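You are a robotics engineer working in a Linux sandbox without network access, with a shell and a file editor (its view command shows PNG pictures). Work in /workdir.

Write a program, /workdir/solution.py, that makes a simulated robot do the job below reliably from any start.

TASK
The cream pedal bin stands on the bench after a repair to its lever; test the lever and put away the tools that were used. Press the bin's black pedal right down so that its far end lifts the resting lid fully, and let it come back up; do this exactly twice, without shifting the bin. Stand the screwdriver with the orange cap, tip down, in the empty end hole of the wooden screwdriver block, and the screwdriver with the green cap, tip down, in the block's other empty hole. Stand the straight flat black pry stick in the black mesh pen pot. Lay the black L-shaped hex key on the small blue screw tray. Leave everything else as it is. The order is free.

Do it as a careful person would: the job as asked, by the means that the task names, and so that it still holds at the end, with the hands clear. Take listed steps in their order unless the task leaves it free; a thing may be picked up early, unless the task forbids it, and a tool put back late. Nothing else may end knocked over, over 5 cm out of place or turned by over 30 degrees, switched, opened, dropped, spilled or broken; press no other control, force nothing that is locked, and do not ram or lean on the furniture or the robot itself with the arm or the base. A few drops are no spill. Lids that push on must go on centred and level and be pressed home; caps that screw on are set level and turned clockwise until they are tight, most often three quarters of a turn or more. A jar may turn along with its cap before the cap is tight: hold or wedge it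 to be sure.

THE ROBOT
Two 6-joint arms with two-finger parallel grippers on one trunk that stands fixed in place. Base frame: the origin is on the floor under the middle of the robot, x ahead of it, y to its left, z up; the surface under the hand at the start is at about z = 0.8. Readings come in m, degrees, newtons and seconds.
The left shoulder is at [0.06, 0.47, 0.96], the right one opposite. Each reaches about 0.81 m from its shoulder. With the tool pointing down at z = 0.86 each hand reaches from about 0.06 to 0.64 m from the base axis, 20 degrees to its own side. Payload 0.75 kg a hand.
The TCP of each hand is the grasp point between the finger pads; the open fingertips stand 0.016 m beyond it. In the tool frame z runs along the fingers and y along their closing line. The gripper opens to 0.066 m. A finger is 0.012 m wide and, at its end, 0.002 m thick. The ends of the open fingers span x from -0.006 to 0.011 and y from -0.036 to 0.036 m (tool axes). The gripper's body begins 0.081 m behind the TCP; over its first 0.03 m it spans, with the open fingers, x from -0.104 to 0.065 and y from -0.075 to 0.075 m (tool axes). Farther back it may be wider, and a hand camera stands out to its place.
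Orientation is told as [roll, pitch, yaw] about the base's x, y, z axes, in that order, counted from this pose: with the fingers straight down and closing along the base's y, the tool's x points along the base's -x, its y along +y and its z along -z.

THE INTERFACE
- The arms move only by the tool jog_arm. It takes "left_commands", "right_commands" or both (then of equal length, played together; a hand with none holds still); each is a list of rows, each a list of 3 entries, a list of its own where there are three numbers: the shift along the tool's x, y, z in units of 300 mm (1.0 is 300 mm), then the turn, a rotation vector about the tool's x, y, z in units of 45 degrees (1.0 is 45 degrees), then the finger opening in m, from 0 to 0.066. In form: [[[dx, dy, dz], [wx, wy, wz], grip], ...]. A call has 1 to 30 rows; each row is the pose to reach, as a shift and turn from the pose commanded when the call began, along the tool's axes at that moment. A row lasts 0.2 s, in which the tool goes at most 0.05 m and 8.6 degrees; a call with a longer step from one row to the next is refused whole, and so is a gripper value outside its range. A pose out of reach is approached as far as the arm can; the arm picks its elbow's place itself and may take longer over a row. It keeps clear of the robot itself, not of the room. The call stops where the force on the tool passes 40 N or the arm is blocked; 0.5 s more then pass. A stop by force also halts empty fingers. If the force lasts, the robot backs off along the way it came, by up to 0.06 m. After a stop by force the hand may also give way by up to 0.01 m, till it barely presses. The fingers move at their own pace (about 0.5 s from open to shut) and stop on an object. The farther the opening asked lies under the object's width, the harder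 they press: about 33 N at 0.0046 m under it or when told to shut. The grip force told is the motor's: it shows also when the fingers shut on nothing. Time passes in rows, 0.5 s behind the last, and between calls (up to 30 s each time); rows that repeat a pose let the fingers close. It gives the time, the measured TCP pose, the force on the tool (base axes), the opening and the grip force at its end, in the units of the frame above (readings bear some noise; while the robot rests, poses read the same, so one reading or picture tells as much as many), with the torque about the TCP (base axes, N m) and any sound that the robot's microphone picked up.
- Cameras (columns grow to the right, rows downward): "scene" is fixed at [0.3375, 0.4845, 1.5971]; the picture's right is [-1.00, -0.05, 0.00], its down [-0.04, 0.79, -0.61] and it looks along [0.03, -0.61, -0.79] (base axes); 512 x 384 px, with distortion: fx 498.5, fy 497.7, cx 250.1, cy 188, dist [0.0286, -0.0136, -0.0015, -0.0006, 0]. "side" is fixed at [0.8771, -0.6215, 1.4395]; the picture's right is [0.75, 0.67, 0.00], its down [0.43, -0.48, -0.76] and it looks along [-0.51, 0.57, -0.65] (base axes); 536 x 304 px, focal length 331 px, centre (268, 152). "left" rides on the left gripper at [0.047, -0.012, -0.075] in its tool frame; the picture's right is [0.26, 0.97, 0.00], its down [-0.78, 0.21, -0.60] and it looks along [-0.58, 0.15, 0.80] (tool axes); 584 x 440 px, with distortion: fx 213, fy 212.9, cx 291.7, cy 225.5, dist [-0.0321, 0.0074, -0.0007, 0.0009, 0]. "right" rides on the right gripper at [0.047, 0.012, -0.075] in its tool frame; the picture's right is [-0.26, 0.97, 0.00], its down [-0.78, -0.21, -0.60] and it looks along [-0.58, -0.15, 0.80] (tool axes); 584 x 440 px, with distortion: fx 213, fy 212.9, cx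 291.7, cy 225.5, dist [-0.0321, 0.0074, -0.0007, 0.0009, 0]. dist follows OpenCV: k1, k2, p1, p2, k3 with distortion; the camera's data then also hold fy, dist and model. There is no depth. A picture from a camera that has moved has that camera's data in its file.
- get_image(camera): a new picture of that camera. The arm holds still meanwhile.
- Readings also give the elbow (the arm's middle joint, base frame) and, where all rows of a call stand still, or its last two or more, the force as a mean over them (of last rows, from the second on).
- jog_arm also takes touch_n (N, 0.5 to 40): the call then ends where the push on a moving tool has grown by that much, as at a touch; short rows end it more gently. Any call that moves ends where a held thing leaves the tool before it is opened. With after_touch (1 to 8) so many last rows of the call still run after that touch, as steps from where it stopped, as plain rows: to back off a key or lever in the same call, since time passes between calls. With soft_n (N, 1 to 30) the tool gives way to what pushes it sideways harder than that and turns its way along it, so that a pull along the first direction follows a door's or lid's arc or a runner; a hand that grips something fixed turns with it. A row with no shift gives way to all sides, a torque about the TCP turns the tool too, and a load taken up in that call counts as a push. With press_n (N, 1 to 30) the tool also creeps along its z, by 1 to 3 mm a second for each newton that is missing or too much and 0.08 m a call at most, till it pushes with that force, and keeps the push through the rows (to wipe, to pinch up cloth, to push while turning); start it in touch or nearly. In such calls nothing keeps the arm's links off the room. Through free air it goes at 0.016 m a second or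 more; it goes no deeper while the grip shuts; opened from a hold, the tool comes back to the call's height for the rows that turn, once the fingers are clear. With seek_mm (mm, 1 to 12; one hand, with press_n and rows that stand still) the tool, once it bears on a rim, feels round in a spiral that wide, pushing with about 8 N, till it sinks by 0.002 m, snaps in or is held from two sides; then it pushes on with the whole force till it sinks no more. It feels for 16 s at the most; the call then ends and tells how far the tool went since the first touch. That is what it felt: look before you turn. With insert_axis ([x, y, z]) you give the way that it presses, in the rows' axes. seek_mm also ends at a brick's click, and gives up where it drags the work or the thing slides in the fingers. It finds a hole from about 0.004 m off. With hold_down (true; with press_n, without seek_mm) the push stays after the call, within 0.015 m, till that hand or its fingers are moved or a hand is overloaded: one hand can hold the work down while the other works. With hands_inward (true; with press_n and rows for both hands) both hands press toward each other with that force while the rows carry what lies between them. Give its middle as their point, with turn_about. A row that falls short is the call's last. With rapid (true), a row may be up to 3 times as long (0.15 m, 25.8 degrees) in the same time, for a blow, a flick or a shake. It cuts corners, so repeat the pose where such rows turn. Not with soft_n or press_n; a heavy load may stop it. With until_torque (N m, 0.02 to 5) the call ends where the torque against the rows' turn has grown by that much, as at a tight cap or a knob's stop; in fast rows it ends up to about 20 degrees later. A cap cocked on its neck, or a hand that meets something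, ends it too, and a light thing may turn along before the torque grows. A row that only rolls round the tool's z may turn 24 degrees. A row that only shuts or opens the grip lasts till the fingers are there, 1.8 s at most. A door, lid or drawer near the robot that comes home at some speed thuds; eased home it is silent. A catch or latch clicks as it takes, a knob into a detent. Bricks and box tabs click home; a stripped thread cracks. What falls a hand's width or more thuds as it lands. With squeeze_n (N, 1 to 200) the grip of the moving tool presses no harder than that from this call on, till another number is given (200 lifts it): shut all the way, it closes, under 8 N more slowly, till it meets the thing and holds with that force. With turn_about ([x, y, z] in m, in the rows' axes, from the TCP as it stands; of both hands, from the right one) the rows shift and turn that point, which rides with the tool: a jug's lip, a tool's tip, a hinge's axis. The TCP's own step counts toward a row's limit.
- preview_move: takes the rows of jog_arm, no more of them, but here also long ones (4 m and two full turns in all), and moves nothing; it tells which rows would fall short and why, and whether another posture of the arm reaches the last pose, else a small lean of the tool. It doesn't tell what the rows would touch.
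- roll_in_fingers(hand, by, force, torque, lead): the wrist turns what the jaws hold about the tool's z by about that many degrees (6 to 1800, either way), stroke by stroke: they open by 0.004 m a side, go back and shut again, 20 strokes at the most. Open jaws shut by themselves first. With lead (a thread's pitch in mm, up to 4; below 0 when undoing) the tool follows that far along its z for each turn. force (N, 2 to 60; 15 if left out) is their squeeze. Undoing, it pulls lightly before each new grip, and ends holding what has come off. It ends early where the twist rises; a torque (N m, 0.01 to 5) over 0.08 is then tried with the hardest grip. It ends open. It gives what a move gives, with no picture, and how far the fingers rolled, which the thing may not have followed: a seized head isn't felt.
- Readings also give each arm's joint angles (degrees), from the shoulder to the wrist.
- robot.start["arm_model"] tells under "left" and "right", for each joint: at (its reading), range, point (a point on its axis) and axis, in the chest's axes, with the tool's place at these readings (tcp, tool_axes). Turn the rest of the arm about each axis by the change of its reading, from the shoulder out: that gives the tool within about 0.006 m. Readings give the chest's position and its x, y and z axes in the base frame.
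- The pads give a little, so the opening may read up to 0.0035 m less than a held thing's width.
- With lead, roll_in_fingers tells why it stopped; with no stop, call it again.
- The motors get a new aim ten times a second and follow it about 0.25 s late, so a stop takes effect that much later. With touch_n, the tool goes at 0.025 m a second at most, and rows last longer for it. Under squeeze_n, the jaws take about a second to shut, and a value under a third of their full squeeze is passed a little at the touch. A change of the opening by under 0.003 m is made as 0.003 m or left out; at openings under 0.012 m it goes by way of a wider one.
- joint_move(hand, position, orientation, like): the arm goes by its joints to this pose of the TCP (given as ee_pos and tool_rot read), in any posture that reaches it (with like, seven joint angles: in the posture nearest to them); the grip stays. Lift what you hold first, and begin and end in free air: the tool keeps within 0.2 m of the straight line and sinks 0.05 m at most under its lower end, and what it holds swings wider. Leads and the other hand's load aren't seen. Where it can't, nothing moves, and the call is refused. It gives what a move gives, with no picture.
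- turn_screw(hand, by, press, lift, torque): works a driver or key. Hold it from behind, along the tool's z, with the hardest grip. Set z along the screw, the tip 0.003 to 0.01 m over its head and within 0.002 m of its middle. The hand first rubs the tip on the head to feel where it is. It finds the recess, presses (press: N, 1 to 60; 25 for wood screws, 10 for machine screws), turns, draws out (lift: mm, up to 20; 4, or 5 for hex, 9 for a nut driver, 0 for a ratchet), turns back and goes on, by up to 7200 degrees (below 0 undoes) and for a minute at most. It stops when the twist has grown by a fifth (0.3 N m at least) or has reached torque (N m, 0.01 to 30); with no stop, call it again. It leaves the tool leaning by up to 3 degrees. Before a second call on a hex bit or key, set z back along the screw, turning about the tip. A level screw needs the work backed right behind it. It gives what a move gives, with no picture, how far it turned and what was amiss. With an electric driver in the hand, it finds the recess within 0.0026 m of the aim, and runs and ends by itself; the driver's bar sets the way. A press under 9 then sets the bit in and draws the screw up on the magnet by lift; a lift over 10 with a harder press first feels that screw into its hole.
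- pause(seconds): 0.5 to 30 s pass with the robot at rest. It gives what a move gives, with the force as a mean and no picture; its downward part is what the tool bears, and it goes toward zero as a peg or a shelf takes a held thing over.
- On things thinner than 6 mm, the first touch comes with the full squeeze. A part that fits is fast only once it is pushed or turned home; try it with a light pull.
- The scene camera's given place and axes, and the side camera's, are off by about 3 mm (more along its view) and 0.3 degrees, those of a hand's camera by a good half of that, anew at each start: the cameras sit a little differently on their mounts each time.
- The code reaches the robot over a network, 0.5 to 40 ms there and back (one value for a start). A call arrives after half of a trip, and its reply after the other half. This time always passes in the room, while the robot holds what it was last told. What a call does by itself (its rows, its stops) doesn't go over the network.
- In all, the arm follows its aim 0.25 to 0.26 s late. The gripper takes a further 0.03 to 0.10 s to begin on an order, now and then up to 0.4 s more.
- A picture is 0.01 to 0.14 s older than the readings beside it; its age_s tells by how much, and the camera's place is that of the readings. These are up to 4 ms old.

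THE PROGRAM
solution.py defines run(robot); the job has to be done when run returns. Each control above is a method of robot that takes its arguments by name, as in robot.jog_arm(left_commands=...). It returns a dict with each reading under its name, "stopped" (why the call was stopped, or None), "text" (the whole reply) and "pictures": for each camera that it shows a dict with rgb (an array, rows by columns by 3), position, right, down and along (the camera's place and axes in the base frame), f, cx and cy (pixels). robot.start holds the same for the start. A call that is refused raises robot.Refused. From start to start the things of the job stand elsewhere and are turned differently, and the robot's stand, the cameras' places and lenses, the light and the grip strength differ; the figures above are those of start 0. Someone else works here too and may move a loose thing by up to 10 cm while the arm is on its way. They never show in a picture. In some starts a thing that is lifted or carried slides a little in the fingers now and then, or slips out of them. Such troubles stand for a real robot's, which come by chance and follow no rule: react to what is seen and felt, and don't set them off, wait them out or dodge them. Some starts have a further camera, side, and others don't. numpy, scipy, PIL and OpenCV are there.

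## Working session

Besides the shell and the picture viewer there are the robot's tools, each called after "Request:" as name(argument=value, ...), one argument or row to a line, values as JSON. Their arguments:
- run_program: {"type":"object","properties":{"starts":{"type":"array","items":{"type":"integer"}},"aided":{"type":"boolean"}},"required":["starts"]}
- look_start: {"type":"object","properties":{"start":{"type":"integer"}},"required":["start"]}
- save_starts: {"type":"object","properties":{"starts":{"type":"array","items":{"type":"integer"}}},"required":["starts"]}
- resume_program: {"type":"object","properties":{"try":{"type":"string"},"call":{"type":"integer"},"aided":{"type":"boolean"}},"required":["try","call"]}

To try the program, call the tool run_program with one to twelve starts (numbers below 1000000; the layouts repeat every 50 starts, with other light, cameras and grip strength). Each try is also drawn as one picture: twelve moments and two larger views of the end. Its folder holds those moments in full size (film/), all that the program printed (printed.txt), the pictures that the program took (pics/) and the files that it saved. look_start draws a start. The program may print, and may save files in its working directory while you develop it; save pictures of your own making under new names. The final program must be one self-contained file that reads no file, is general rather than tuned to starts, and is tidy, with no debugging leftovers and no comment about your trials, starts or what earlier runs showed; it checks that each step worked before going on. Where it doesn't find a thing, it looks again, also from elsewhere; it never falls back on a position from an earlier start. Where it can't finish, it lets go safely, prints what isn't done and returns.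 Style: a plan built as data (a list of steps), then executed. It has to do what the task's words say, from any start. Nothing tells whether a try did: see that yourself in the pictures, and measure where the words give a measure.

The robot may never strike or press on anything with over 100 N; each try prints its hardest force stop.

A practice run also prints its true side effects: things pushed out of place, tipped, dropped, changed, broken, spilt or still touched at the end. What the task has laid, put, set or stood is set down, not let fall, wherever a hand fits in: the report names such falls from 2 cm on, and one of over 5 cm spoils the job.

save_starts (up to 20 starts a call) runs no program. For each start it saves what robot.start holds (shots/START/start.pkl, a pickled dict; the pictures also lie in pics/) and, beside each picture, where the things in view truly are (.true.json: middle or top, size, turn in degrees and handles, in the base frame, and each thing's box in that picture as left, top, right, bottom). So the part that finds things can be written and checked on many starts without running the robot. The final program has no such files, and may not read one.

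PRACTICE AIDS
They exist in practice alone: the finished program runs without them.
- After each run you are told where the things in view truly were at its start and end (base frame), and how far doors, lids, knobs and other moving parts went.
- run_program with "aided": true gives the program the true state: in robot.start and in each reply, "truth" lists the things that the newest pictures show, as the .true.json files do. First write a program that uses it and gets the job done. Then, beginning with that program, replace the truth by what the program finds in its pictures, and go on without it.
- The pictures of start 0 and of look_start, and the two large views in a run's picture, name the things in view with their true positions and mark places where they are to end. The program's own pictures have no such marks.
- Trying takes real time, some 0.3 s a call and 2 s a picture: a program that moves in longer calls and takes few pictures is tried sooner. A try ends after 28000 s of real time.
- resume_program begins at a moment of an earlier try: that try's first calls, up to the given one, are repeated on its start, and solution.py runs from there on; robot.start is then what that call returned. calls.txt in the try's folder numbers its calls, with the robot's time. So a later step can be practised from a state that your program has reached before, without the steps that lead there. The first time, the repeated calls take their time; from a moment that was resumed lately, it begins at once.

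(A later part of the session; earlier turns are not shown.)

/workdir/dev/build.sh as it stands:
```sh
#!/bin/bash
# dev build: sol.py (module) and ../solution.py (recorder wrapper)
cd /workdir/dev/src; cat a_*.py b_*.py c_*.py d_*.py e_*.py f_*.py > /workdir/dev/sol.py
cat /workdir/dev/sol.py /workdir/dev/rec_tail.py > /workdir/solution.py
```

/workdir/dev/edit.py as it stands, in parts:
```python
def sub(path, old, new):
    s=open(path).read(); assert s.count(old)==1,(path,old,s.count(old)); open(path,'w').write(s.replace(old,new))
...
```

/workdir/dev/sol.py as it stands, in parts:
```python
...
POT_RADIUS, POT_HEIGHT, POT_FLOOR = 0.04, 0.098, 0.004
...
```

```bash
cd /workdir/dev; cat src/d_motion.py src/e_job.py
```

```text
# ---------------------------------------------------------------- planning and moving

PLATFORM = Part(None, 0.42, 1.22, [0.5, 0.85], 0.01, shift(-0.035, 0, 0))
TURRETS = np.array([[*SHOULDER[side] - down * Z, 0.08] for side in SIDES for down in (0, 0.07)])
FINGERS = slice(0, 2 * len(FINGER_BALLS))
PALM = slice(FINGERS.stop, FINGERS.stop + len(HAND_BALLS))
LINKS = slice(PALM.stop, None)
STIFFNESS = np.array([6, 6, 9, 3, 3, 3])                      # of the joints, in N m a degree
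STEP_FORCE = 6                                                # most that a step adds to a push, N
SLACK = np.array([0.3, 2.2, 0.8, 0.6, 0.9, 0.4]) * DEG        # what friction takes of a turn back
LEAST_LAG = np.array([-0.3, -0.5, -0.6, -0.9, -0.7, -0.8]) * DEG     # reading less command
MOST_LAG = np.array([0.3, 2.2, 0.9, 0.9, 0.7, 0.8]) * DEG


def other_side(side):
    return SIDES[1 - SIDES.index(side)]


def between(start, end, share):
    """The pose a share of the way along the straight line between two poses."""
    pose = turn(share * rotation_vector(end @ inverse(start))) @ start
    pose[:3, 3] = start[:3, 3] + share * (end - start)[:3, 3]
    return pose


class Planner:
    """Finds postures and ways for one arm that keep it clear of everything else."""

    def __init__(self, world, side):
        self.world, self.hand = world, world.hands[side]

    def gaps(self, postures, opening, load, touched=None):
        """For several postures, the middles of the balls that cover the arm and its load, and the
        distance that each ball has to spare toward each obstacle, beyond its margin.

        A load is a thing and its pose in the tool frame.  Fingers and load stay well above the
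        bench unless a thing is named that they work on there, with the other arm parked.
        """
        balls = np.array([self.hand.balls(q, opening) for q in postures])
        margins = np.zeros(balls.shape[1])
        margins[FINGERS], margins[PALM], margins[LINKS] = 0.001, 0.008, 0.015
        selves = [ball_distance(palm[:, :3], np.vstack([links - [0, 0, 0, 0.022], TURRETS]))
                  - palm[:, 3]
                  for palm, links in zip(balls[:, :PALM.stop - 3], balls[:, LINKS.start + 1:])]
        free = np.zeros(balls.shape[:2], bool)
        free[:, FINGERS] = balls[:, FINGERS, 2] < BENCH + 0.06
        if load:
            held = np.vstack([part.balls() for part in load[0].shape.parts])
            carried = np.tile(held, (len(postures), 1, 1))
            carried[..., :3] = [carry(self.hand.pose(q) @ load[1], held[:, :3]) for q in postures]
            balls, margins = np.concatenate([balls, carried], 1), np.pad(margins, (0, len(held)))
            free = np.pad(free, ((0, 0), (0, len(held))), constant_values=True)
        points = balls[..., :3]
        gaps = [points[..., 2] - BENCH + (free if touched else -0.035),
                PLATFORM.distance(carry(inverse(PLATFORM.at), points)) - 0.01]
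        if not touched:
            other = self.world.hands[other_side(self.hand.side)]
            gaps.append(ball_distance(points, other.balls()) - 0.02)
        for thing in self.world.known():
            if not (load and thing is load[0]):
                gaps.append(thing.distance(points) + (free if thing is touched else 0))
        own = np.ones(points.shape[:2])
        own[:, :PALM.stop - 3] = selves
        return points, np.dstack([*(gaps - balls[..., 3] - margins), 3 * own])

    def room(self, postures, opening, load=None, touched=None):
        """The least distance to spare in each of several postures."""
        return self.gaps(postures, opening, load, touched)[1].min((1, 2))

    def costs(self, tools, rise, opening, touched, load=None):
        """How awkward it is to come straight down to each pose; infinite where it can't be."""
        costs = np.full(len(tools), np.inf)
        for k, tool in enumerate(tools):
            if joint_room(self.hand.posture(tool)) > 0:
                postures = [self.hand.posture(shift(up * Z) @ tool) for up in (0, rise / 3, rise)]
                if min(map(joint_room, postures)) > 0:
                    room = self.room(postures, opening, load, touched).min()
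                    if room > 0:
                        costs[k] = max(map(self.strain, postures)) + 2 * np.exp(-room / 0.006)
        return costs

    def strain(self, posture):
        """A cost for postures near the joints' limits or near full stretch."""
        return (np.square(np.maximum(0, 1 - joint_room(posture) / (20 * DEG)))
                + np.square(np.maximum(0, 1 - (posture[2] - JOINT_LOW[2]) / (35 * DEG))))

    def route(self, goal, opening, load):
        """Postures that lead from the present one to a goal through free air."""
        def tightness(a, b):
            """A cost for passing near something; only near its ends may the way be narrow."""
            postures = line(a, b, int(np.abs(a - b).max() / (2 * DEG)) + 2)
            points, gaps = self.gaps(postures, opening, load)
            moved = np.linalg.norm(points[:, None] - end_points, axis=-1, keepdims=True)
            needed, wanted = (np.minimum(enough, (end_gaps + growth * moved).min(1) - 0.002)
                              for growth, enough in ((0.05, 0.02), (0.2, 0.035)))
            return np.inf if (gaps < needed).any() else 60 * max((wanted - gaps).max(), 0)

        ends, random = [self.hand.read, goal], self.world.random
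        end_points, end_gaps = self.gaps(ends, opening, load)
        nodes = [self.hand.posture(shift(up * Z - back * heading(q[0])) @ self.hand.pose(q))
                 for q in ends for back in (0, 0.08) for up in (0.05, 0.14)]
        for share in random.uniform(0, 1, 60):
            nodes.append(ends[0] + share * (goal - ends[0])
                         + random.normal([0, -15, 0, 0, 0, 0], [20, 15, 15, 15, 15, 15]) * DEG)
        roomy = self.room(nodes, opening, load) > min(0.03, end_gaps.min() + 0.005)
        nodes = np.array(ends + [q for q in np.array(nodes)[roomy] if joint_room(q) > 0])
        costs = np.linalg.norm((nodes[:, None] - nodes) * [3, 3, 2, 1, 1, 0.5], axis=2) + 0.2
        checked = np.zeros(costs.shape, bool)
        while True:
            previous = dijkstra(costs, indices=1, return_predecessors=True)[1]
            if previous[0] < 0:
                raise Trouble("there is no free way for the arm")
            way = [0]
            while way[-1] != 1:
                way.append(previous[way[-1]])
            unchecked = [(a, b) for a, b in zip(way, way[1:]) if not checked[a, b]]
            if not unchecked:
                return nodes[way[1:]]
            for a, b in unchecked:
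                costs[a, b] = costs[b, a] = costs[a, b] + tightness(nodes[a], nodes[b])
                checked[a, b] = checked[b, a] = True

    def aiming(self, eye, target, roll=0.0):
        """The tool's pose at which its camera, at eye, has a target beside the fingers."""
        mount = self.world.cameras[self.hand.side].local_pose()[:3, 3]
        return aimed(eye, target - eye, -X) @ turn(Z * roll) @ turn(Y * 9 * DEG) @ shift(-mount)

    def facing(self, target, across=None):
        """Poses of the tool at which its camera faces a target, each with a cost.

        With across, the line of sight should be level and square to that direction.
        """
        for distance, elevation, azimuth, roll in itertools.product(
                (0.2, 0.28, 0.36), (80, 60, 42, 25), range(5, 360, 20), range(0, 360, 45)):
            sight = -heading(azimuth * DEG, elevation * DEG)
            slant = 0 if across is None else 1.5 * (sight @ across) ** 2 + 0.7 * sight[2] ** 2
            yield self.aiming(target - distance * sight, target, roll * DEG), 2 * distance + slant

    def viewpoints(self, options, thing, points, load):
        """Among poses with costs, the postures that best show points on or near a thing."""
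        view, rated = self.world.first_views[self.hand.side], []
        mount, opening = view.camera.local_pose(), self.hand.opening if load else OPEN
        view.mask_fingers(opening)
        for tool, cost in options:
            posture = self.hand.posture(tool)
            if joint_room(posture) > 0:
                framed = view.shows(view.project(points, tool @ mount)[0])
                cost += 0.3 * self.strain(posture) + 0.05 * np.abs(posture - self.hand.read).sum()
                eye = carry(tool, mount[:3, 3])
                rated.append((cost - 3 * framed.mean(), cost, posture, framed, eye))
        good = []
        for _, cost, posture, framed, eye in sorted(rated, key=lambda entry: entry[0])[:400]:
            if len(good) < 30 and self.room([posture], opening, load)[0] > 0.02:
                seen = framed & ~self.world.hidden(points, eye, thing, None, self.hand)
                good.append((cost - 3 * seen.mean(), posture, eye))
        chosen = []
        for _, posture, eye in sorted(good, key=lambda entry: entry[0]):
            if all(np.linalg.norm(eye - other) > 0.09 for _, other in chosen):
                chosen.append((posture, eye))
        return [posture for posture, _ in chosen]


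class Arm:
    """Moves one arm.  Its joints are soft and trail their command by their friction."""

    def __init__(self, robot, world, side):
        self.robot, self.world, self.side = robot, world, side
        self.hand, self.planner = world.hands[side], Planner(world, side)
        self.sent, self.grip = self.hand.read - MOST_LAG * [0, 0.25, 0, 0, 0, 0], OPEN

    def load(self):
        for thing in self.world.known():
            if thing.parent is self.hand:
                return thing, thing.local_pose()
        return None

    def jog(self, steps, **options):
        """Send poses in the frame of the last command; gives why the arm stopped, if it did."""
        rows = [[(step[:3, 3] / 0.3).tolist(), (rotation_vector(step) / (45 * DEG)).tolist(),
                 float(self.grip)] for step in steps]
        reply = self.robot.jog_arm(**{self.side + "_commands": rows}, **options)
        self.world.note(reply)
        self.force = np.array(reply[self.side + "_ft_force"])  # DEBUG
        if reply["stopped"]:
            self.sent = self.hand.read
        return reply["stopped"]

    def play(self, postures, speed=1.0, rest=0):
        """Command a run of postures; speed 1 is about 0.2 m a second."""
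        poses = []
        for a, b in zip([self.sent, *postures], postures):
            fine = [chain(self.side, q)[0] for q in line(a, b, 9)]
            rate = max(max(np.linalg.norm((q - p)[:3, 3]) / 0.04,
                           np.linalg.norm(rotation_vector(inverse(p) @ q)) / (7.5 * DEG))
                       for p, q in zip(fine, fine[1:]))
            count = int(max(8 * rate, np.abs(a - b).max() / (9 * DEG)) / speed) + 1
            poses += list(line(a, b, count + 1)[1:])
        poses += [poses[-1]] * rest
        for first in range(0, len(poses), 20):
            origin, batch = inverse(chain(self.side, self.sent)[0]), poses[first:first + 20]
            stopped = self.jog([origin @ chain(self.side, q)[0] for q in batch])
            if stopped:
                raise Trouble(f"the {self.side} arm {stopped}")
            self.sent = batch[-1]

    def set_grip(self, opening):
        self.grip = opening
        self.play([self.sent], rest=4)

    def lag_toward(self, posture):
        """How far the joints will trail their command on the way to a posture."""
        reach = np.linalg.norm((carry(self.hand.pose(), -0.1 * Z) - SHOULDER[self.side])[:2])
        onward = np.array([-0.13, -0.3, -0.2, -0.08, -0.1, -0.15]) * DEG
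        back = np.array([0.13, max(0.5, 3.6 * reach - 0.35), 0.15, 0.08, 0.15, 0.15]) * DEG
        lag, change = self.hand.read - self.sent, posture - self.hand.read
        return np.select([change > 0.04 * DEG, change < -0.04 * DEG],
                         [np.minimum(lag, onward), np.maximum(lag, back)], lag)

    def travel(self, posture, opening=OPEN):
        """Go to a posture by a planned way; empty fingers open toward the end of it."""
        grip = self.grip if self.load() else opening
        if np.abs(posture - self.hand.read).max() < 0.03 and grip == self.grip:
            return
        way = list(self.planner.route(posture, max(grip, self.hand.opening), self.load()))
        self.grip = grip
        last = ([self.hand.read] + way)[-2]
        rising = posture[1] < last[1]
        way[-1] = posture - np.array([0, 1.0 if rising else -0.4, 0, 0, 0, 0]) * DEG
        brake = way[-1] + (last - way[-1]) * min(0.5, 3 * DEG / np.abs(last - way[-1]).max())
        self.play(way[:-1] + [brake, (brake + 2 * way[-1]) / 3, way[-1]], rest=2)
        self.sent = self.hand.read - np.clip(self.hand.read - self.sent, LEAST_LAG, MOST_LAG)
        if np.abs(posture - self.hand.read).max() > 5 * DEG:
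            raise Trouble(f"the {self.side} arm fell short")

    def glide(self, tool, speed=0.3):
        """Go straight to a true pose of the tool."""
        start = self.hand.pose()
        count = int(np.linalg.norm((tool - start)[:3, 3]) / 0.02) + 1
        postures = [self.hand.posture(between(start, tool, (k + 1) / count)) for k in range(count)]
        if min(joint_room(q) for q in postures) < -6 * DEG:
            raise Trouble(f"the {self.side} arm can't reach there")
        lag = self.lag_toward(postures[-1])
        if np.linalg.norm((tool - start)[:3, 3]) > 0.005:
            postures.insert(0, self.hand.read)
        self.play([q - lag for q in postures], speed)

    def settle(self, tool, point, within):
        """Bring a point that rides with the tool to its place in a pose, from above.

        Each joint arrives turning the way it will turn on when the tool sinks farther, so that
        its friction doesn't swerve the tool then.
        """
        up = self.hand.posture(shift(0.01 * Z) @ tool) - self.hand.posture(tool)
        back = np.where(up > 0.02 * DEG, 1, -1) * (np.maximum(np.abs(up), 0.3 * DEG) + SLACK)
        back[1] = -abs(back[1])
        for _ in range(6):
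            lead = carry(self.hand.pose(self.sent), point) - carry(self.hand.pose(), point)
            goal = self.hand.posture(shift(lead) @ tool)
            self.play([goal + back], 0.3)
            self.play([goal], 0.15)
            miss = carry(tool, point) - carry(self.hand.pose(), point)
            print("      settle", np.round(miss * 1000, 1), np.round((self.hand.read - self.sent) / DEG, 2))  # DEBUG
            if np.linalg.norm(miss[:2]) < within and abs(miss[2]) < 0.004:
                return

    def give(self, point):
        """How far a point that rides with the tool yields to one newton from below."""
        _, pivots, axes = chain(self.side, self.hand.read)
        levers = np.cross(axes, carry(self.hand.pose(), point) - pivots)
        return levers.T @ (levers[:, 2] / STIFFNESS) * DEG

    def descent(self, point, step):
        """From a settled pose, sink step by step, and straight although a push bends the arm.

        Yields how far a point of the tool has sunk, and how far it trails its command.
        """
        start, sent = carry(self.hand.pose(), point), self.hand.pose(self.sent)
        give, trail = self.give(point), 0.0
        sideways = give / give[2] - Z
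        for depth in itertools.count(step, step):
            self.play([self.hand.posture(shift(-depth * Z - max(trail, 0) * sideways) @ sent)])
            sunk = (start - carry(self.hand.pose(), point))[2]
            trail = depth - sunk
            print("      low", np.round((carry(self.hand.pose(), point) - start) * 1000, 1), "trail %.1f" % (1000 * trail), self.force)  # DEBUG
            yield sunk, trail

    def lower(self, tool, point, beyond, stride=0.003):
        """Sink until something bears the hand, or to a little beyond a pose; then stop pushing.

        Gives the height of a point of the tool over its place in that pose.
        """
        height, depths = (carry(self.hand.pose(), point) - carry(tool, point))[2], []
        step = min(stride, STEP_FORCE * self.give(point)[2])
        for sunk, trail in self.descent(point, step):
            depths.append(sunk)
            if len(depths) > 2 and sunk - depths[-3] < 2 * step / 3 or trail > 5 * step:
                eased = shift((trail - step / 3) * Z) @ self.hand.pose(self.sent)
                self.play([self.hand.posture(eased)])
                return height - sunk
            if sunk > height + beyond:
                return height - sunk

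    def seek(self):
        """Push down and feel round, until a held thing that bears on a rim sinks in."""
        down = -chain(self.side, self.sent)[0][2, :3]
        self.jog([np.eye(4)] * 3, press_n=4, seek_mm=5, insert_axis=down.tolist())

    def rise(self):
        """Lift the hand straight out of wherever it is."""
        height = min(BENCH + 0.2 - self.hand.pose()[2, 3], 0.06)
        tool = shift(height * Z) @ self.hand.pose()
        if height > 0.005 and joint_room(self.hand.posture(tool)) > -5 * DEG:
            self.glide(tool)

    def park(self):
        """Get out of the other arm's way, unless the hand holds something."""
        place = SHOULDER[self.side] + [0.2, 0, 0.14]
        if not self.load():
            self.travel(self.hand.posture(aimed(place, -Z, -X)))


# ---------------------------------------------------------------- looking and handling

# For a look over the bench: the hand, the y of its camera, and the x and y that it aims at.
OUTLOOKS = [("right", -0.13, 0.33, -0.13), ("right", -0.16, 0.53, -0.08),
            ("right", -0.36, 0.40, -0.36), ("left", 0.10, 0.33, 0.08),
            ("left", 0.14, 0.50, 0.14), ("left", 0.28, 0.38, 0.28),
            ("left", 0.42, 0.42, 0.44), ("left", -0.02, 0.42, -0.02),
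            ("right", -0.02, 0.27, 0.0), ("right", -0.26, 0.30, -0.26),
            ("right", -0.30, 0.56, -0.28), ("right", -0.50, 0.42, -0.52)]
FIRST_OUTLOOKS = 6
TALL = ("bin", "block", "pen pot")
PICK_RISE = 0.07         # how far over a thing the hand stops for a look
PICK_PLAY = 0.012        # how much wider than the thing the fingers come down
RELEASE_PLAY = 0.008
EMPTY = 0.0015           # the opening under which the fingers hold nothing
GRIPPED = np.array([2 * DEG, 4 * DEG, 1.5 * DEG, 0.003, 0.0006, 0.002])      # in the tool frame
SLID = np.array([0.3 * DEG, 4 * DEG, 0.3 * DEG, 0.003, 0.0001, 0.002])


def has_moved(thing, expected):
    """Whether a thing has been lost from sight or is well off the pose that was planned with."""
    pose = thing.pose()
    return (not thing.likeness or np.linalg.norm((pose - expected)[:3, 3]) > 0.015
            or np.linalg.norm(rotation_vector(pose @ inverse(expected))) > 12 * DEG)


class Job:
    """Both arms and the cameras, and what the steps of the plan have in common."""

    def __init__(self, robot):
        self.robot, self.world = robot, World()
        self.world.note(robot.start)
        self.things = self.world.things
        self.arms = {side: Arm(robot, self.world, side) for side in SIDES}
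        self.latest = None                   # the newest view of a hand's camera
        self.lay = self.taken_at = None      # the poses of thing and tool at the last pick
        robot.attach(self)  # DEBUG
        for side in SIDES:
            self.world.see(self.world.view(side, robot.start["pictures"][side]))

    def view(self, camera):
        return self.world.view(camera, self.robot.get_image(camera=camera)["pictures"][camera])

    def look(self, arm):
        """Take a picture with a hand's camera; gives the things that it shows."""
        self.latest = self.view(arm.side)
        return self.world.see(self.latest)

    def other(self, arm):
        return self.arms[other_side(arm.side)]

    def look_out(self, side, eye_y, *target):
        """Look over a part of the bench, if that hand is free and can get there."""
        arm = self.arms[side]
        tool = arm.planner.aiming(np.array([0.25, eye_y, 1.13]), np.array([*target, BENCH]))
        posture = arm.hand.posture(tool)
        if not arm.load() and joint_room(posture) > 0:
            self.other(arm).park()
            if arm.planner.room([posture], OPEN)[0] > 0:
                arm.travel(posture)
                self.look(arm)

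    def find(self, *needed):
        """Look round for the things that are needed or tall, where their place isn't known."""
        for thing in [*needed, *map(self.things.get, TALL)]:
            outlooks = OUTLOOKS[::-1] if thing.base is None else sorted(
                OUTLOOKS, key=lambda outlook: np.linalg.norm(outlook[2:] - thing.pose()[:2, 3]))
            for outlook in outlooks:
                if not thing.likeness:
                    self.look_out(*outlook)
            if not thing.likeness and thing in needed:
                raise Trouble(f"the {thing.name} was not found")

    def inspect(self, arm, thing, points, options=None):
        """Look at points by a thing from one viewpoint after another; yields what is seen."""
        options = options or arm.planner.facing(points.mean(0))
        for posture in arm.planner.viewpoints(options, thing, points, arm.load())[:3]:
            arm.travel(posture)
            yield self.look(arm)

    def is_at_hand(self, arm, thing, expected):
        """Whether a close look shows a thing about where it was expected."""
        if thing not in self.look(arm):
            thing.disbelieve()
        return not has_moved(thing, expected)

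    def take(self, arm, thing, grasp, widths):
        """Pick a thing up with the tool at a pose in its frame; gives whether it was there."""
        expected, opening = thing.pose(), widths[1] + PICK_PLAY
        arm.travel(arm.hand.posture(shift(PICK_RISE * Z) @ expected @ grasp))
        thing.loosen(NUDGED)
        if not self.is_at_hand(arm, thing, expected):
            return False
        arm.glide(shift(0.03 * Z) @ thing.pose() @ grasp)
        if not self.is_at_hand(arm, thing, expected):
            return False
        tool = thing.pose() @ grasp
        if arm.planner.room([arm.hand.posture(tool)], opening, touched=thing)[0] < -0.003:
            return False
        arm.set_grip(opening)
        arm.settle(shift(0.018 * Z) @ tool, FINGERTIP, 0.0012)
        height = arm.lower(tool, FINGERTIP, 0.005)
        if height > 0.007:
            raise Trouble(f"the fingers did not reach the bench beside the {thing.name}")
        self.lay, self.taken_at = thing.pose(), arm.hand.pose()
        thing.put(inverse(grasp), GRIPPED, arm.hand)
        arm.set_grip(0.0)
        print("   grip", arm.hand.opening, "height %.1f" % (1000 * height))  # DEBUG
        if not widths[0] < arm.hand.opening < widths[1]:
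            self.let_go(arm, thing)
            raise Trouble(f"the fingers did not close on the {thing.name}")
        arm.glide(shift(0.03 * Z) @ arm.hand.pose())
        self.check_hold(arm, thing)
        return True

    def check_hold(self, arm, thing):
        """See how a thing lies in the fingers by now; gives all the things that are seen."""
        if arm.hand.opening < EMPTY:
            raise Trouble(f"the {thing.name} has left the fingers")
        thing.loosen(SLID)
        return self.look(arm)

    def let_go(self, arm, thing, home=None):
        """Open the fingers a little and draw them away; but for a home, the thing is lost."""
        pose = thing.pose()
        if home:
            thing.put(inverse(home.pose()) @ pose, spread(3, 3, 0.003, 0.002), home)
            home.loosen(NUDGED / 4)
        else:
            thing.put(shift((pose - self.lay)[:2, 3], 0) @ self.lay, NUDGED)
            thing.likeness = 0.0
        arm.set_grip(min(arm.hand.opening + RELEASE_PLAY, OPEN))
        arm.glide(arm.hand.pose() @ shift(-0.035 * Z))

    def free_hands(self):
        """Lay back what a hand still holds, and lift the hands clear."""
        for arm in self.arms.values():
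            if arm.load():
                arm.set_grip(0.0)
                if arm.hand.opening > EMPTY:
                    arm.rise()
                    self.other(arm).park()
                    arm.travel(arm.hand.posture(shift(PICK_RISE * Z) @ self.taken_at))
                    arm.settle(shift(0.04 * Z) @ self.taken_at, FINGERTIP, 0.004)
                    arm.lower(self.taken_at, FINGERTIP, 0.005)
                self.let_go(arm, arm.load()[0])
            arm.rise()
```

```bash
cd /workdir/dev; cat src/f_steps.py; cat rec_tail.py; cat edit.py
```

```text
# ---------------------------------------------------------------- the kinds of steps

@dataclass
class Step:
    words: str
    done = False
    failures = 0

    def varied(self, job, costs):
        """Costs with some chance added, so that a choice that failed isn't simply repeated."""
        return costs + job.world.random.uniform(0, 0.3 * self.failures, len(costs))


class Survey(Step):
    def do(self, job):
        for outlook in OUTLOOKS[:FIRST_OUTLOOKS]:
            job.look_out(*outlook)
        self.done = True


class Park(Step):
    def do(self, job):
        for arm in job.arms.values():
            arm.park()
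        self.done = True


class PressPedal(Step):
    """Press the pedal right down with shut fingers, and let it come up again."""

    def best_press(self, job, pedal_bin):
        """The arm, and the tool's pose in the bin's frame at which it just touches the pedal."""
        presses, dislikes = [], []
        for aside, azimuth, tilt, roll in itertools.product(
                (0, -0.028, 0.028), range(-80, 81, 20), range(10, 51, 10), range(0, 360, 90)):
            along = heading(azimuth * DEG, (tilt - 90) * DEG)
            presses.append(aimed([-0.006, aside, PEDAL_TOP], along, -Z) @ turn(Z * roll * DEG)
                           @ shift(-FINGERTIP))
            dislikes.append(15 * abs(aside) + abs(azimuth) / 150 + tilt / 60 + roll % 180 / 200)
        tools = [pedal_bin.pose() @ shift(-PEDAL_TRAVEL * Z) @ press for press in presses]
        costs = np.array([self.varied(job, dislikes)
                          + arm.planner.costs(tools, PEDAL_TRAVEL + PICK_RISE, 0, pedal_bin)
                          for arm in job.arms.values()])
        if np.isinf(costs.min()):
            raise Trouble("no hand can get at the pedal")
        side, best = np.unravel_index(np.argmin(costs), costs.shape)
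        print("   press cost %.2f" % costs.min(), SIDES[side], np.round(presses[best][:3, 2], 2), np.round(presses[best][:3, 0], 2), np.round(carry(presses[best], FINGERTIP), 3))  # DEBUG
        return job.arms[SIDES[side]], presses[best]

    def push(self, arm, tool):
        """Push until the pedal has gone its whole way and yields no farther."""
        depths = [(carry(tool, FINGERTIP) - carry(arm.hand.pose(), FINGERTIP))[2]] * 3
        for sunk, trail in arm.descent(FINGERTIP, 0.003):
            depths.append(depths[0] + sunk)
            self.done |= depths[-1] > PEDAL_TRAVEL - 0.01 and trail > 0.006
            if (self.done and depths[-1] - depths[-4] < 0.002 or trail > 0.045
                    or depths[-1] > PEDAL_TRAVEL + 0.01):
                return

    def do(self, job):
        pedal_bin = job.things["bin"]
        job.find(pedal_bin)
        arm, press = self.best_press(job, pedal_bin)
        job.other(arm).park()
        expected = pedal_bin.pose()
        arm.travel(arm.hand.posture(shift(PICK_RISE * Z) @ expected @ press))
        if not job.is_at_hand(arm, pedal_bin, expected):
            raise Trouble("the pedal is not where it was seen")
        arm.set_grip(0.0)
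        tool = pedal_bin.pose() @ press
        arm.settle(shift(0.018 * Z) @ tool, FINGERTIP, 0.002)
        job.look(arm)
        if has_moved(pedal_bin, expected):
            raise Trouble("the bin has been moved")
        fixed = [name for name in job.robot.start["pictures"] if name not in SIDES]  # DEBUG
        [job.view(name) for name in fixed]  # DEBUG
        self.push(arm, tool)
        [job.view(name) for name in fixed]  # DEBUG
        arm.glide(shift(0.01 * Z) @ tool, 0.04)
        if not self.done:
            raise Trouble("the pedal was not felt to go right down")
        arm.glide(shift(PICK_RISE * Z) @ tool)
        if pedal_bin not in job.look(arm):
            raise Trouble("the pedal was not seen to come back up")


@dataclass
class PutAway(Step):
    """Take a slim tool from the bench and set it down in or on its home.

    Each kind of tool tells:
    holds      where along its x it may be gripped, which way the fingers lean there, and a cost
    leans      those leans in degrees, each with a cost
    rolls      the leans to the side that are allowed
    blind      a cost for having the hand's camera on the side that the fingers lean to
    widths     the least and the greatest opening of the fingers on it
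    mouth      how far it sinks into its home
    aim        how well it has to be lined up over that
    leeway     how far over its goal it may come to rest
    lead()     its point that is lined up
    spots()    its poses in the home's frame, each with a cost
    """
    thing: str
    home: str
    clearance = 0.025        # over the home's mouth while it is lined up
    stride = 0.003           # of the steps by which it sinks
    snag = 0.0               # if it sticks lower than this over its goal, the hand feels round

    def grasps(self, thing):
        """Poses of the tool, in the thing's frame, with a fingertip on the bench; and costs."""
        pose = thing.pose()
        half = (self.widths[1] + PICK_PLAY) / 2
        corners = np.vstack([FINGER[0][:2] + half * Y, FINGER[0][:2] - half * Y])
        for (place, sense, first), (lean, second), roll, flip in itertools.product(
                self.holds, self.leans, self.rolls, (-1, 1)):
            axis = unit(pose[:3, 0] * [1, 1, 0]) * sense
            tool = (shift(carry(pose, place * X)) @ turn(axis * roll * DEG)
                    @ aimed(np.zeros(3), axis * np.tan(lean * DEG) - Z, axis * flip)
                    @ shift(-FINGERTIP[0] * X))
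            tool = tool @ shift((BENCH - carry(tool, corners)[:, 2].min()) / tool[2, 2] * Z)
            yield inverse(pose) @ tool, first + second + abs(roll) / 20 + self.blind * (flip > 0)

    def best_spot(self, job, arm, thing, held, home):
        """The cost and the pose, in the home's frame, of the handiest way to set it down."""
        spots, dislikes = zip(*self.spots(held))
        tools = [home.pose() @ spot @ inverse(held) for spot in spots]
        costs = self.varied(job, dislikes) + arm.planner.costs(
            tools, self.mouth + 0.03, self.widths[1] + RELEASE_PLAY, home, (thing, held))
        return costs.min(), spots[np.argmin(costs)]

    def best_grasp(self, job, thing, home):
        grasps, dislikes = zip(*self.grasps(thing))
        options, best = [], (np.inf,)
        for arm in job.arms.values():
            costs = self.varied(job, dislikes) + arm.planner.costs(
                [thing.pose() @ grasp for grasp in grasps], PICK_RISE,
                self.widths[1] + PICK_PLAY, thing)
            options += [(cost, arm, grasp) for cost, grasp in zip(costs, grasps)]
        for cost, arm, grasp in sorted(options, key=lambda option: option[0]):
            if cost < best[0]:
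                cost += self.best_spot(job, arm, thing, inverse(grasp), home)[0]
                best = min(best, (cost, arm, grasp), key=lambda option: option[0])
        if np.isinf(best[0]):
            raise Trouble(f"no hand can get at the {thing.name}")
        print("   grasp cost %.2f" % best[0], best[1].side, np.round(best[2][:3, 2], 2), np.round(best[2][:3, 0], 2), np.round(best[2][:3, 3], 3))  # DEBUG
        return best[1:]

    def pick_up(self, job, thing, home):
        for _ in range(4):
            job.find(home, thing)
            arm, grasp = self.best_grasp(job, thing, home)
            job.other(arm).park()
            if job.take(arm, thing, grasp, self.widths):
                return arm
            arm.rise()
        raise Trouble(f"the {thing.name} is not where it was seen")

    def prepare(self, job, arm, thing, home):
        """Find out what else has to be known about the home."""

    def miss(self, thing, home, spot):
        """The way from the thing's leading point to that point's goal."""
        return carry(home.pose() @ spot - thing.pose(), self.lead(thing.local_pose()))

    def ask_other_hand(self, job, arm, thing, home, shown):
        """Unless it is sure where the thing is over its home, look at both from the side."""
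        lead, other = self.lead(thing.local_pose()), job.other(arm)
        points = carry(thing.pose(), [lead, np.zeros(3)])
        points = np.vstack([points, points[0] - (self.clearance + 0.012) * Z])
        options = other.planner.facing(points.mean(0), arm.hand.pose()[:3, 2])
        sights = job.inspect(other, thing, points, options)
        for seen in itertools.chain([set()], sights):
            shown |= seen
            print("   doubt %.1f" % (1000 * job.world.doubt(thing, lead, home)), thing in shown, home in shown)  # DEBUG
            if {thing, home} <= shown and job.world.doubt(thing, lead, home) < self.aim:
                break
        other.park()

    def look_ahead(self, job, arm, thing, home, tool):
        """Look at the home from well above and beside a pose; gives the things that are seen."""
        corners = np.vstack([part.corners for part in home.shape.parts if part.solid])
        options = [(shift(far * heading(azimuth * DEG) + up * Z) @ tool, 3 * far - 8 * up)
                   for far in (0.08, 0.14, 0.2) for azimuth in range(0, 360, 30)
                   for up in (0.03, 0.09)]
        thing.loosen(SLID)
        for shown in job.inspect(arm, home, carry(home.pose(), corners[::3]), options):
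            if home in shown or not home.likeness:
                return shown
        return set()

    def line_up(self, job, arm, thing, home, spot):
        """Carry the thing to just over a spot; gives whether it and its home are seen there."""
        def goal(height):
            return shift(height * Z) @ home.pose() @ spot @ inverse(thing.local_pose())

        expected, over = home.pose(), self.mouth + self.clearance
        shown = self.look_ahead(job, arm, thing, home, goal(over))
        if has_moved(home, expected):
            return False
        arm.travel(arm.hand.posture(goal(over + 0.012)))
        shown |= job.check_hold(arm, thing)
        self.ask_other_hand(job, arm, thing, home, shown)
        if home not in shown:
            home.likeness = 0.0
        for _ in range(4):
            if has_moved(home, expected) or thing not in shown:
                return False
            lead = carry(thing.local_pose(), self.lead(thing.local_pose()))
            arm.settle(goal(over), lead, 0.6 * self.aim)
            job.check_hold(arm, thing)
            print("   miss", np.round(1000 * self.miss(thing, home, spot), 1))  # DEBUG
            if np.linalg.norm(self.miss(thing, home, spot)[:2]) < self.aim:
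                break
        return True

    def bring(self, job, arm, thing, home):
        """Carry the thing to its home and lower it there; gives whether it has got in."""
        job.find(home)
        job.other(arm).park()
        self.prepare(job, arm, thing, home)
        cost, spot = self.best_spot(job, arm, thing, thing.local_pose(), home)
        print("   spot cost %.2f" % cost)  # DEBUG
        if np.isinf(cost):
            raise Trouble(f"the hand can't bring the {thing.name} to the {home.name}")
        if not self.line_up(job, arm, thing, home, spot):
            return False
        held, expected = thing.local_pose(), home.pose()
        lead = carry(held, self.lead(held))
        arm.lower(expected @ spot @ inverse(held), lead, 0.012, self.stride)
        height = -self.miss(thing, home, spot)[2]  # DEBUG
        for _ in range(2):
            if self.leeway < -self.miss(thing, home, spot)[2] < self.snag:
                arm.seek()
                home.loosen(NUDGED)
        job.check_hold(arm, thing)
        print("   rest", np.round(1000 * self.miss(thing, home, spot), 1), "first %.1f" % (1000 * height))  # DEBUG
        return -self.miss(thing, home, spot)[2] < self.leeway and not has_moved(home, expected)

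    def confirm(self, job, arm, thing, home):
        """See that the thing has stayed in its home, or at least doesn't lie beside it."""
        sights = job.inspect(arm, thing, carry(thing.pose(), line(-0.04 * X, 0.04 * X, 3)))
        for shown in itertools.chain([job.look(arm)], sights):
            print("   after", thing in shown, np.round(thing.local_pose()[:3, 3], 4), np.round(thing.local_pose()[:3, 0], 2))  # DEBUG
            if thing in shown:
                return
            thing.likeness = SURE
            if job.world.search(job.latest, thing):
                self.done = False
                raise Trouble(f"the {thing.name} did not stay in its place")

    def do(self, job):
        thing, home = job.things[self.thing], job.things[self.home]
        arm = self.pick_up(job, thing, home)
        for _ in range(4):
            if self.bring(job, arm, thing, home):
                break
            arm.rise()
        else:
            raise Trouble(f"the {thing.name} could not be set down in its place")
        self.done = True
        job.let_go(arm, thing, home)
        arm.set_grip(OPEN)
        self.confirm(job, arm, thing, home)


@dataclass
class StandDriver(PutAway):
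    hole: int
    holds = ((0.03, 1, 0.0), (0.02, 1, 0.1), (0.042, 1, 0.1))
    leans = ((30, 0.0), (18, 0.2), (5, 0.5))
    rolls = (0, -14, 14)
    blind = 0.8
    widths = (0.0105, 0.0145)
    mouth, clearance = HOLE_DEPTH, 0.012
    aim, leeway, snag = 0.0012, 0.0055, HOLE_DEPTH + 0.005

    def lead(self, held):
        return DRIVER_TIP

    def spots(self, held):
        for spin in range(0, 360, 10):
            yield stood_in(self.hole) @ turn(X * spin * DEG), 0.0


class StandStick(PutAway):
    holds = tuple((sense * back, -sense, cost) for sense in (1, -1)
                  for back, cost in ((0.047, 0.0), (0.041, 0.3)))
    leans = ((0, 0.0), (12, 0.1), (24, 0.5))
    rolls = (0,)
    blind = 0.5
    widths = (0.003, 0.0075)
    mouth, stride = POT_HEIGHT, 0.005
    aim, leeway = 0.004, 0.025

    def lead(self, held):
        """The end that is farther from the fingers."""
        return -np.sign(inverse(held)[0, 3]) * STICK_END

    def spots(self, held):
        foot = self.lead(held)
        fingers = inverse(held)[:3, 2]
        upright = inverse(aimed(foot, -foot, fingers))
        for azimuth, lean in itertools.product(range(0, 360, 15), (24, 14)):
            offset = 0.022 - POT_HEIGHT * np.tan(lean * DEG)
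            yield (turn(Z * azimuth * DEG) @ shift(offset, 0, POT_FLOOR) @ turn(Y * lean * DEG)
                   @ upright, (24 - lean) / 50)


class LayKey(PutAway):
    holds = ((0.012, 1, 0.0), (0.0, 1, 0.1), (0.024, 1, 0.1), (-0.015, 1, 0.4))
    leans = ((0, 0.0), (-14, 0.4), (14, 0.4))
    rolls = (0,)
    blind = 0.0
    widths = (0.002, 0.0065)
    mouth = 0.006
    aim, leeway = 0.002, 0.008
    half = 1                 # the side of the tray that is empty

    def lead(self, held):
        return np.zeros(3)

    def prepare(self, job, arm, thing, home):
        """Tell the tray's empty half from the one that holds the screws."""
        grid = np.mgrid[-0.062:0.0621:0.002, 0.006:0.0431:0.002, TRAY_FLOOR:1].reshape(3, -1).T
        corners = [(x, y, 0) for x in (-0.07, 0, 0.07) for y in (-0.05, 0, 0.05)]
        for _ in range(2):
            job.find(home)
            for shown in job.inspect(arm, home, carry(home.pose(), corners)):
                if home in shown:
                    view, clutter = job.latest, {}
                    for half in (1, -1):
                        points = carry(home.pose(), grid * [1, half, 1])
                        pixels = view.project(points)[0]
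                        seen = view.shows(pixels) & ~job.world.hidden(
                            points, view.camera.pose()[:3, 3], home, None, arm.hand)
                        blue = view.lookup(view.tints["blue"], pixels[seen])
                        clutter[half] = np.sum(blue < 0.6 * np.median(blue))
                    print("   clutter", clutter)  # DEBUG
                    self.half = min(clutter, key=clutter.get)
                    return
        raise Trouble("the screw tray could not be seen")

    def spots(self, held):
        lying = SHAPES[self.thing].rests[int(held[2, 2] > 0)]
        slant = turn(-Z * np.arctan2(0.033, 0.092)) @ shift(-0.0014, -0.0012, 0)
        for way in (0, np.pi):
            yield (shift(0, self.half * 0.025, TRAY_FLOOR - BENCH) @ turn(Z * way) @ lying @ slant,
                   0.0)


# ---------------------------------------------------------------- the job

TRIES = 6


def make_plan():
    return [
        Survey("look over the bench"),
        PressPedal("press the pedal the first time"),
        PressPedal("press the pedal the second time"),
        LayKey("lay the hex key on the screw tray", "hex key", "screw tray"),
        StandDriver("stand the green screwdriver in the inner hole", "green driver", "block", 1),
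        StandDriver("stand the orange screwdriver in the end hole", "orange driver", "block", 0),
        StandStick("stand the pry stick in the pen pot", "pry stick", "pen pot"),
        Park("take the hands clear"),
    ]


def run(robot):
    """Work through the plan; a step that fails is tried again before the last one."""
    job, plan = Job(robot), make_plan()
    queue = list(plan)
    while queue:
        step = queue.pop(0)
        try:
            print("==", step.words)  # DEBUG
            job.free_hands()
            step.do(job)
        except (Trouble, robot.Refused) as trouble:
            print(f"Trouble while trying to {step.words}: {trouble}.")
            step.failures += 1
            if not step.done and step.failures < TRIES:
                queue.insert(-1, step)
    for step in plan:
        if not step.done:
            print(f"Not done: {step.words}.")


class Recorder:
    on_view = None

    def __init__(self, robot):
        self.robot, self.start, self.Refused = robot, robot.start, robot.Refused
        self.log, self.words, self.pics = [("start", {}, robot.start)], [], 0

    def __getattr__(self, name):
        def call(**kw):
            o = getattr(self.robot, name)(**kw)
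            self.log.append((name, kw, o))
            if o.get("stopped"):
                print("   STOP", o["stopped"][:150])
            return o
        return call

    def attach(self, job):
        w = job.world
        self.job = job

        def log(view, thing, vis, found):
            n = thing.name[:4]
            if vis is None:
                self.words.append(f'?{n}{"+" if found else "-"}{thing.likeness:.2f}')
            elif vis >= 0.12:
                d = getattr(w, "debug", [0] * 6)
                self.words.append(f'{n} {vis:.1f}/{d[5]:.1f}/{d[3]:.0f}{"" if found else "!!"}')
        w.debug_log = log
        see = w.see

        def seeing(view, *a, **k):
            self.words.clear()
            r = see(view, *a, **k)
            print(f"   [{len(self.log) - 1}] {view.camera.name}", " ".join(self.words))
            if self.on_view:
                self.on_view(w, view, len(self.log) - 1)
            return r
        w.see = seeing


real_run = run


def run(robot):
    import pickle
    np.set_printoptions(suppress=True, linewidth=200)
    rec = Recorder(robot)
    try:
        real_run(rec)
    finally:
        pickle.dump(rec.log, open("log.pkl", "wb"))
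def sub(path, old, new):
    s=open(path).read(); assert s.count(old)==1,(path,old,s.count(old)); open(path,'w').write(s.replace(old,new))
def span(path, a, b, new):
    s=open(path).read(); i=s.index(a); j=s.index(b,i); open(path,'w').write(s[:i]+new+s[j:])
A,B,C,D,E,F=('/workdir/dev/src/'+n+'.py' for n in 'a_geometry b_shapes c_world d_motion e_job f_steps'.split())
```

```bash
cd /workdir/dev; cp -r src src_v4; python - <<'EOF'
from edit import *
sub(F,'''    snag = 0.0               # if it sticks lower than this over its goal, the hand feels round
''','''    beyond = 0.012           # how far past its goal it is lowered if nothing is felt to bear it
    snag = 0.0               # if it sticks lower than this over its goal, the hand feels round
''')
sub(F,'lead, 0.012, self.stride)','lead, self.beyond, self.stride)')
sub(F,'    mouth, stride = POT_HEIGHT, 0.005\n','    mouth, stride, beyond = POT_HEIGHT, 0.005, 0.004\n')
sub('/workdir/dev/rec_tail.py','''real_run = run

''','''real_run = run
_print, _lines = print, []


def print(*a):
    text = " ".join(str(x) for x in a)
    _lines.append(text)
    if not text.startswith((" ", "==")) or "STOP" in text:
        _print(text)

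''')
sub('/workdir/dev/rec_tail.py','''        pickle.dump(rec.log, open("log.pkl", "wb"))''','''        pickle.dump(rec.log, open("log.pkl", "wb"))
        open("debug.txt", "w").write("\\n".join(_lines) + "\\n")''')
EOF
cat > final.sh <<'EOF'
#!/bin/bash
# tidy build: dev/final.py
cd /workdir/dev/src; cat a_*.py b_*.py c_*.py d_*.py e_*.py f_*.py | grep -v '# DEBUG' > /workdir/dev/final.py
cd ..; python -m py_compile final.py; awk 'length>100{print FILENAME": "FNR" too long"}' final.py; python -m pyflakes final.py 2>/dev/null
EOF
bash final.sh; bash build.sh; head -30 replay.py; grep -n "print" final.py; du -sh /workdir/runs; df -h /workdir
```

```text
from dbg import *; import io,contextlib
class Replay:
    class Refused(Exception): pass
    def __init__(s,L): s.L=L; s.k=0; s.start=L[0][2]
    def __getattr__(s,name):
        def call(**kw):
            s.k+=1
            if s.k>=len(s.L) or s.k>s.last: raise KeyboardInterrupt
            n,kw0,o=s.L[s.k]
            if n!=name: print('DIVERGED',s.k,n,name); raise KeyboardInterrupt
            return o
        return call
def replay(run,want,sc=1,last=None):
    ns={}; exec(open(f'/workdir/runs/{run}/solution.py').read(),ns)
    L=pickle.load(open(f'/workdir/runs/{run}/log.pkl','rb')); r=Replay(L); r.last=last or max(want); rec=ns['Recorder'](r); ims={}
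    def on(w,v,k):
        if k in want: ims[k]=draw(w,v,sc); cv2.putText(ims[k],str(k),(5,20),0,0.7,(0,0,255),2)
    rec.on_view=on
    try:
        with contextlib.redirect_stdout(io.StringIO()): ns['real_run'](rec)
    except KeyboardInterrupt: pass
    return [ims[k] for k in want if k in ims],rec
if __name__=='__main__':
    want=[int(a) for a in sys.argv[2:]]; sc=int(os.environ.get('SC',1)); ims,_=replay(sys.argv[1],want,sc); sheet(ims,min(len(ims),3 if sc==1 else 2))
1626:            print(f"Trouble while trying to {step.words}: {trouble}.")
1632:            print(f"Not done: {step.words}.")
1.1G	/workdir/runs
Filesystem      Size  Used Avail Use% Mounted on
/dev/vda        252G  2.7G   79G   4% /
```

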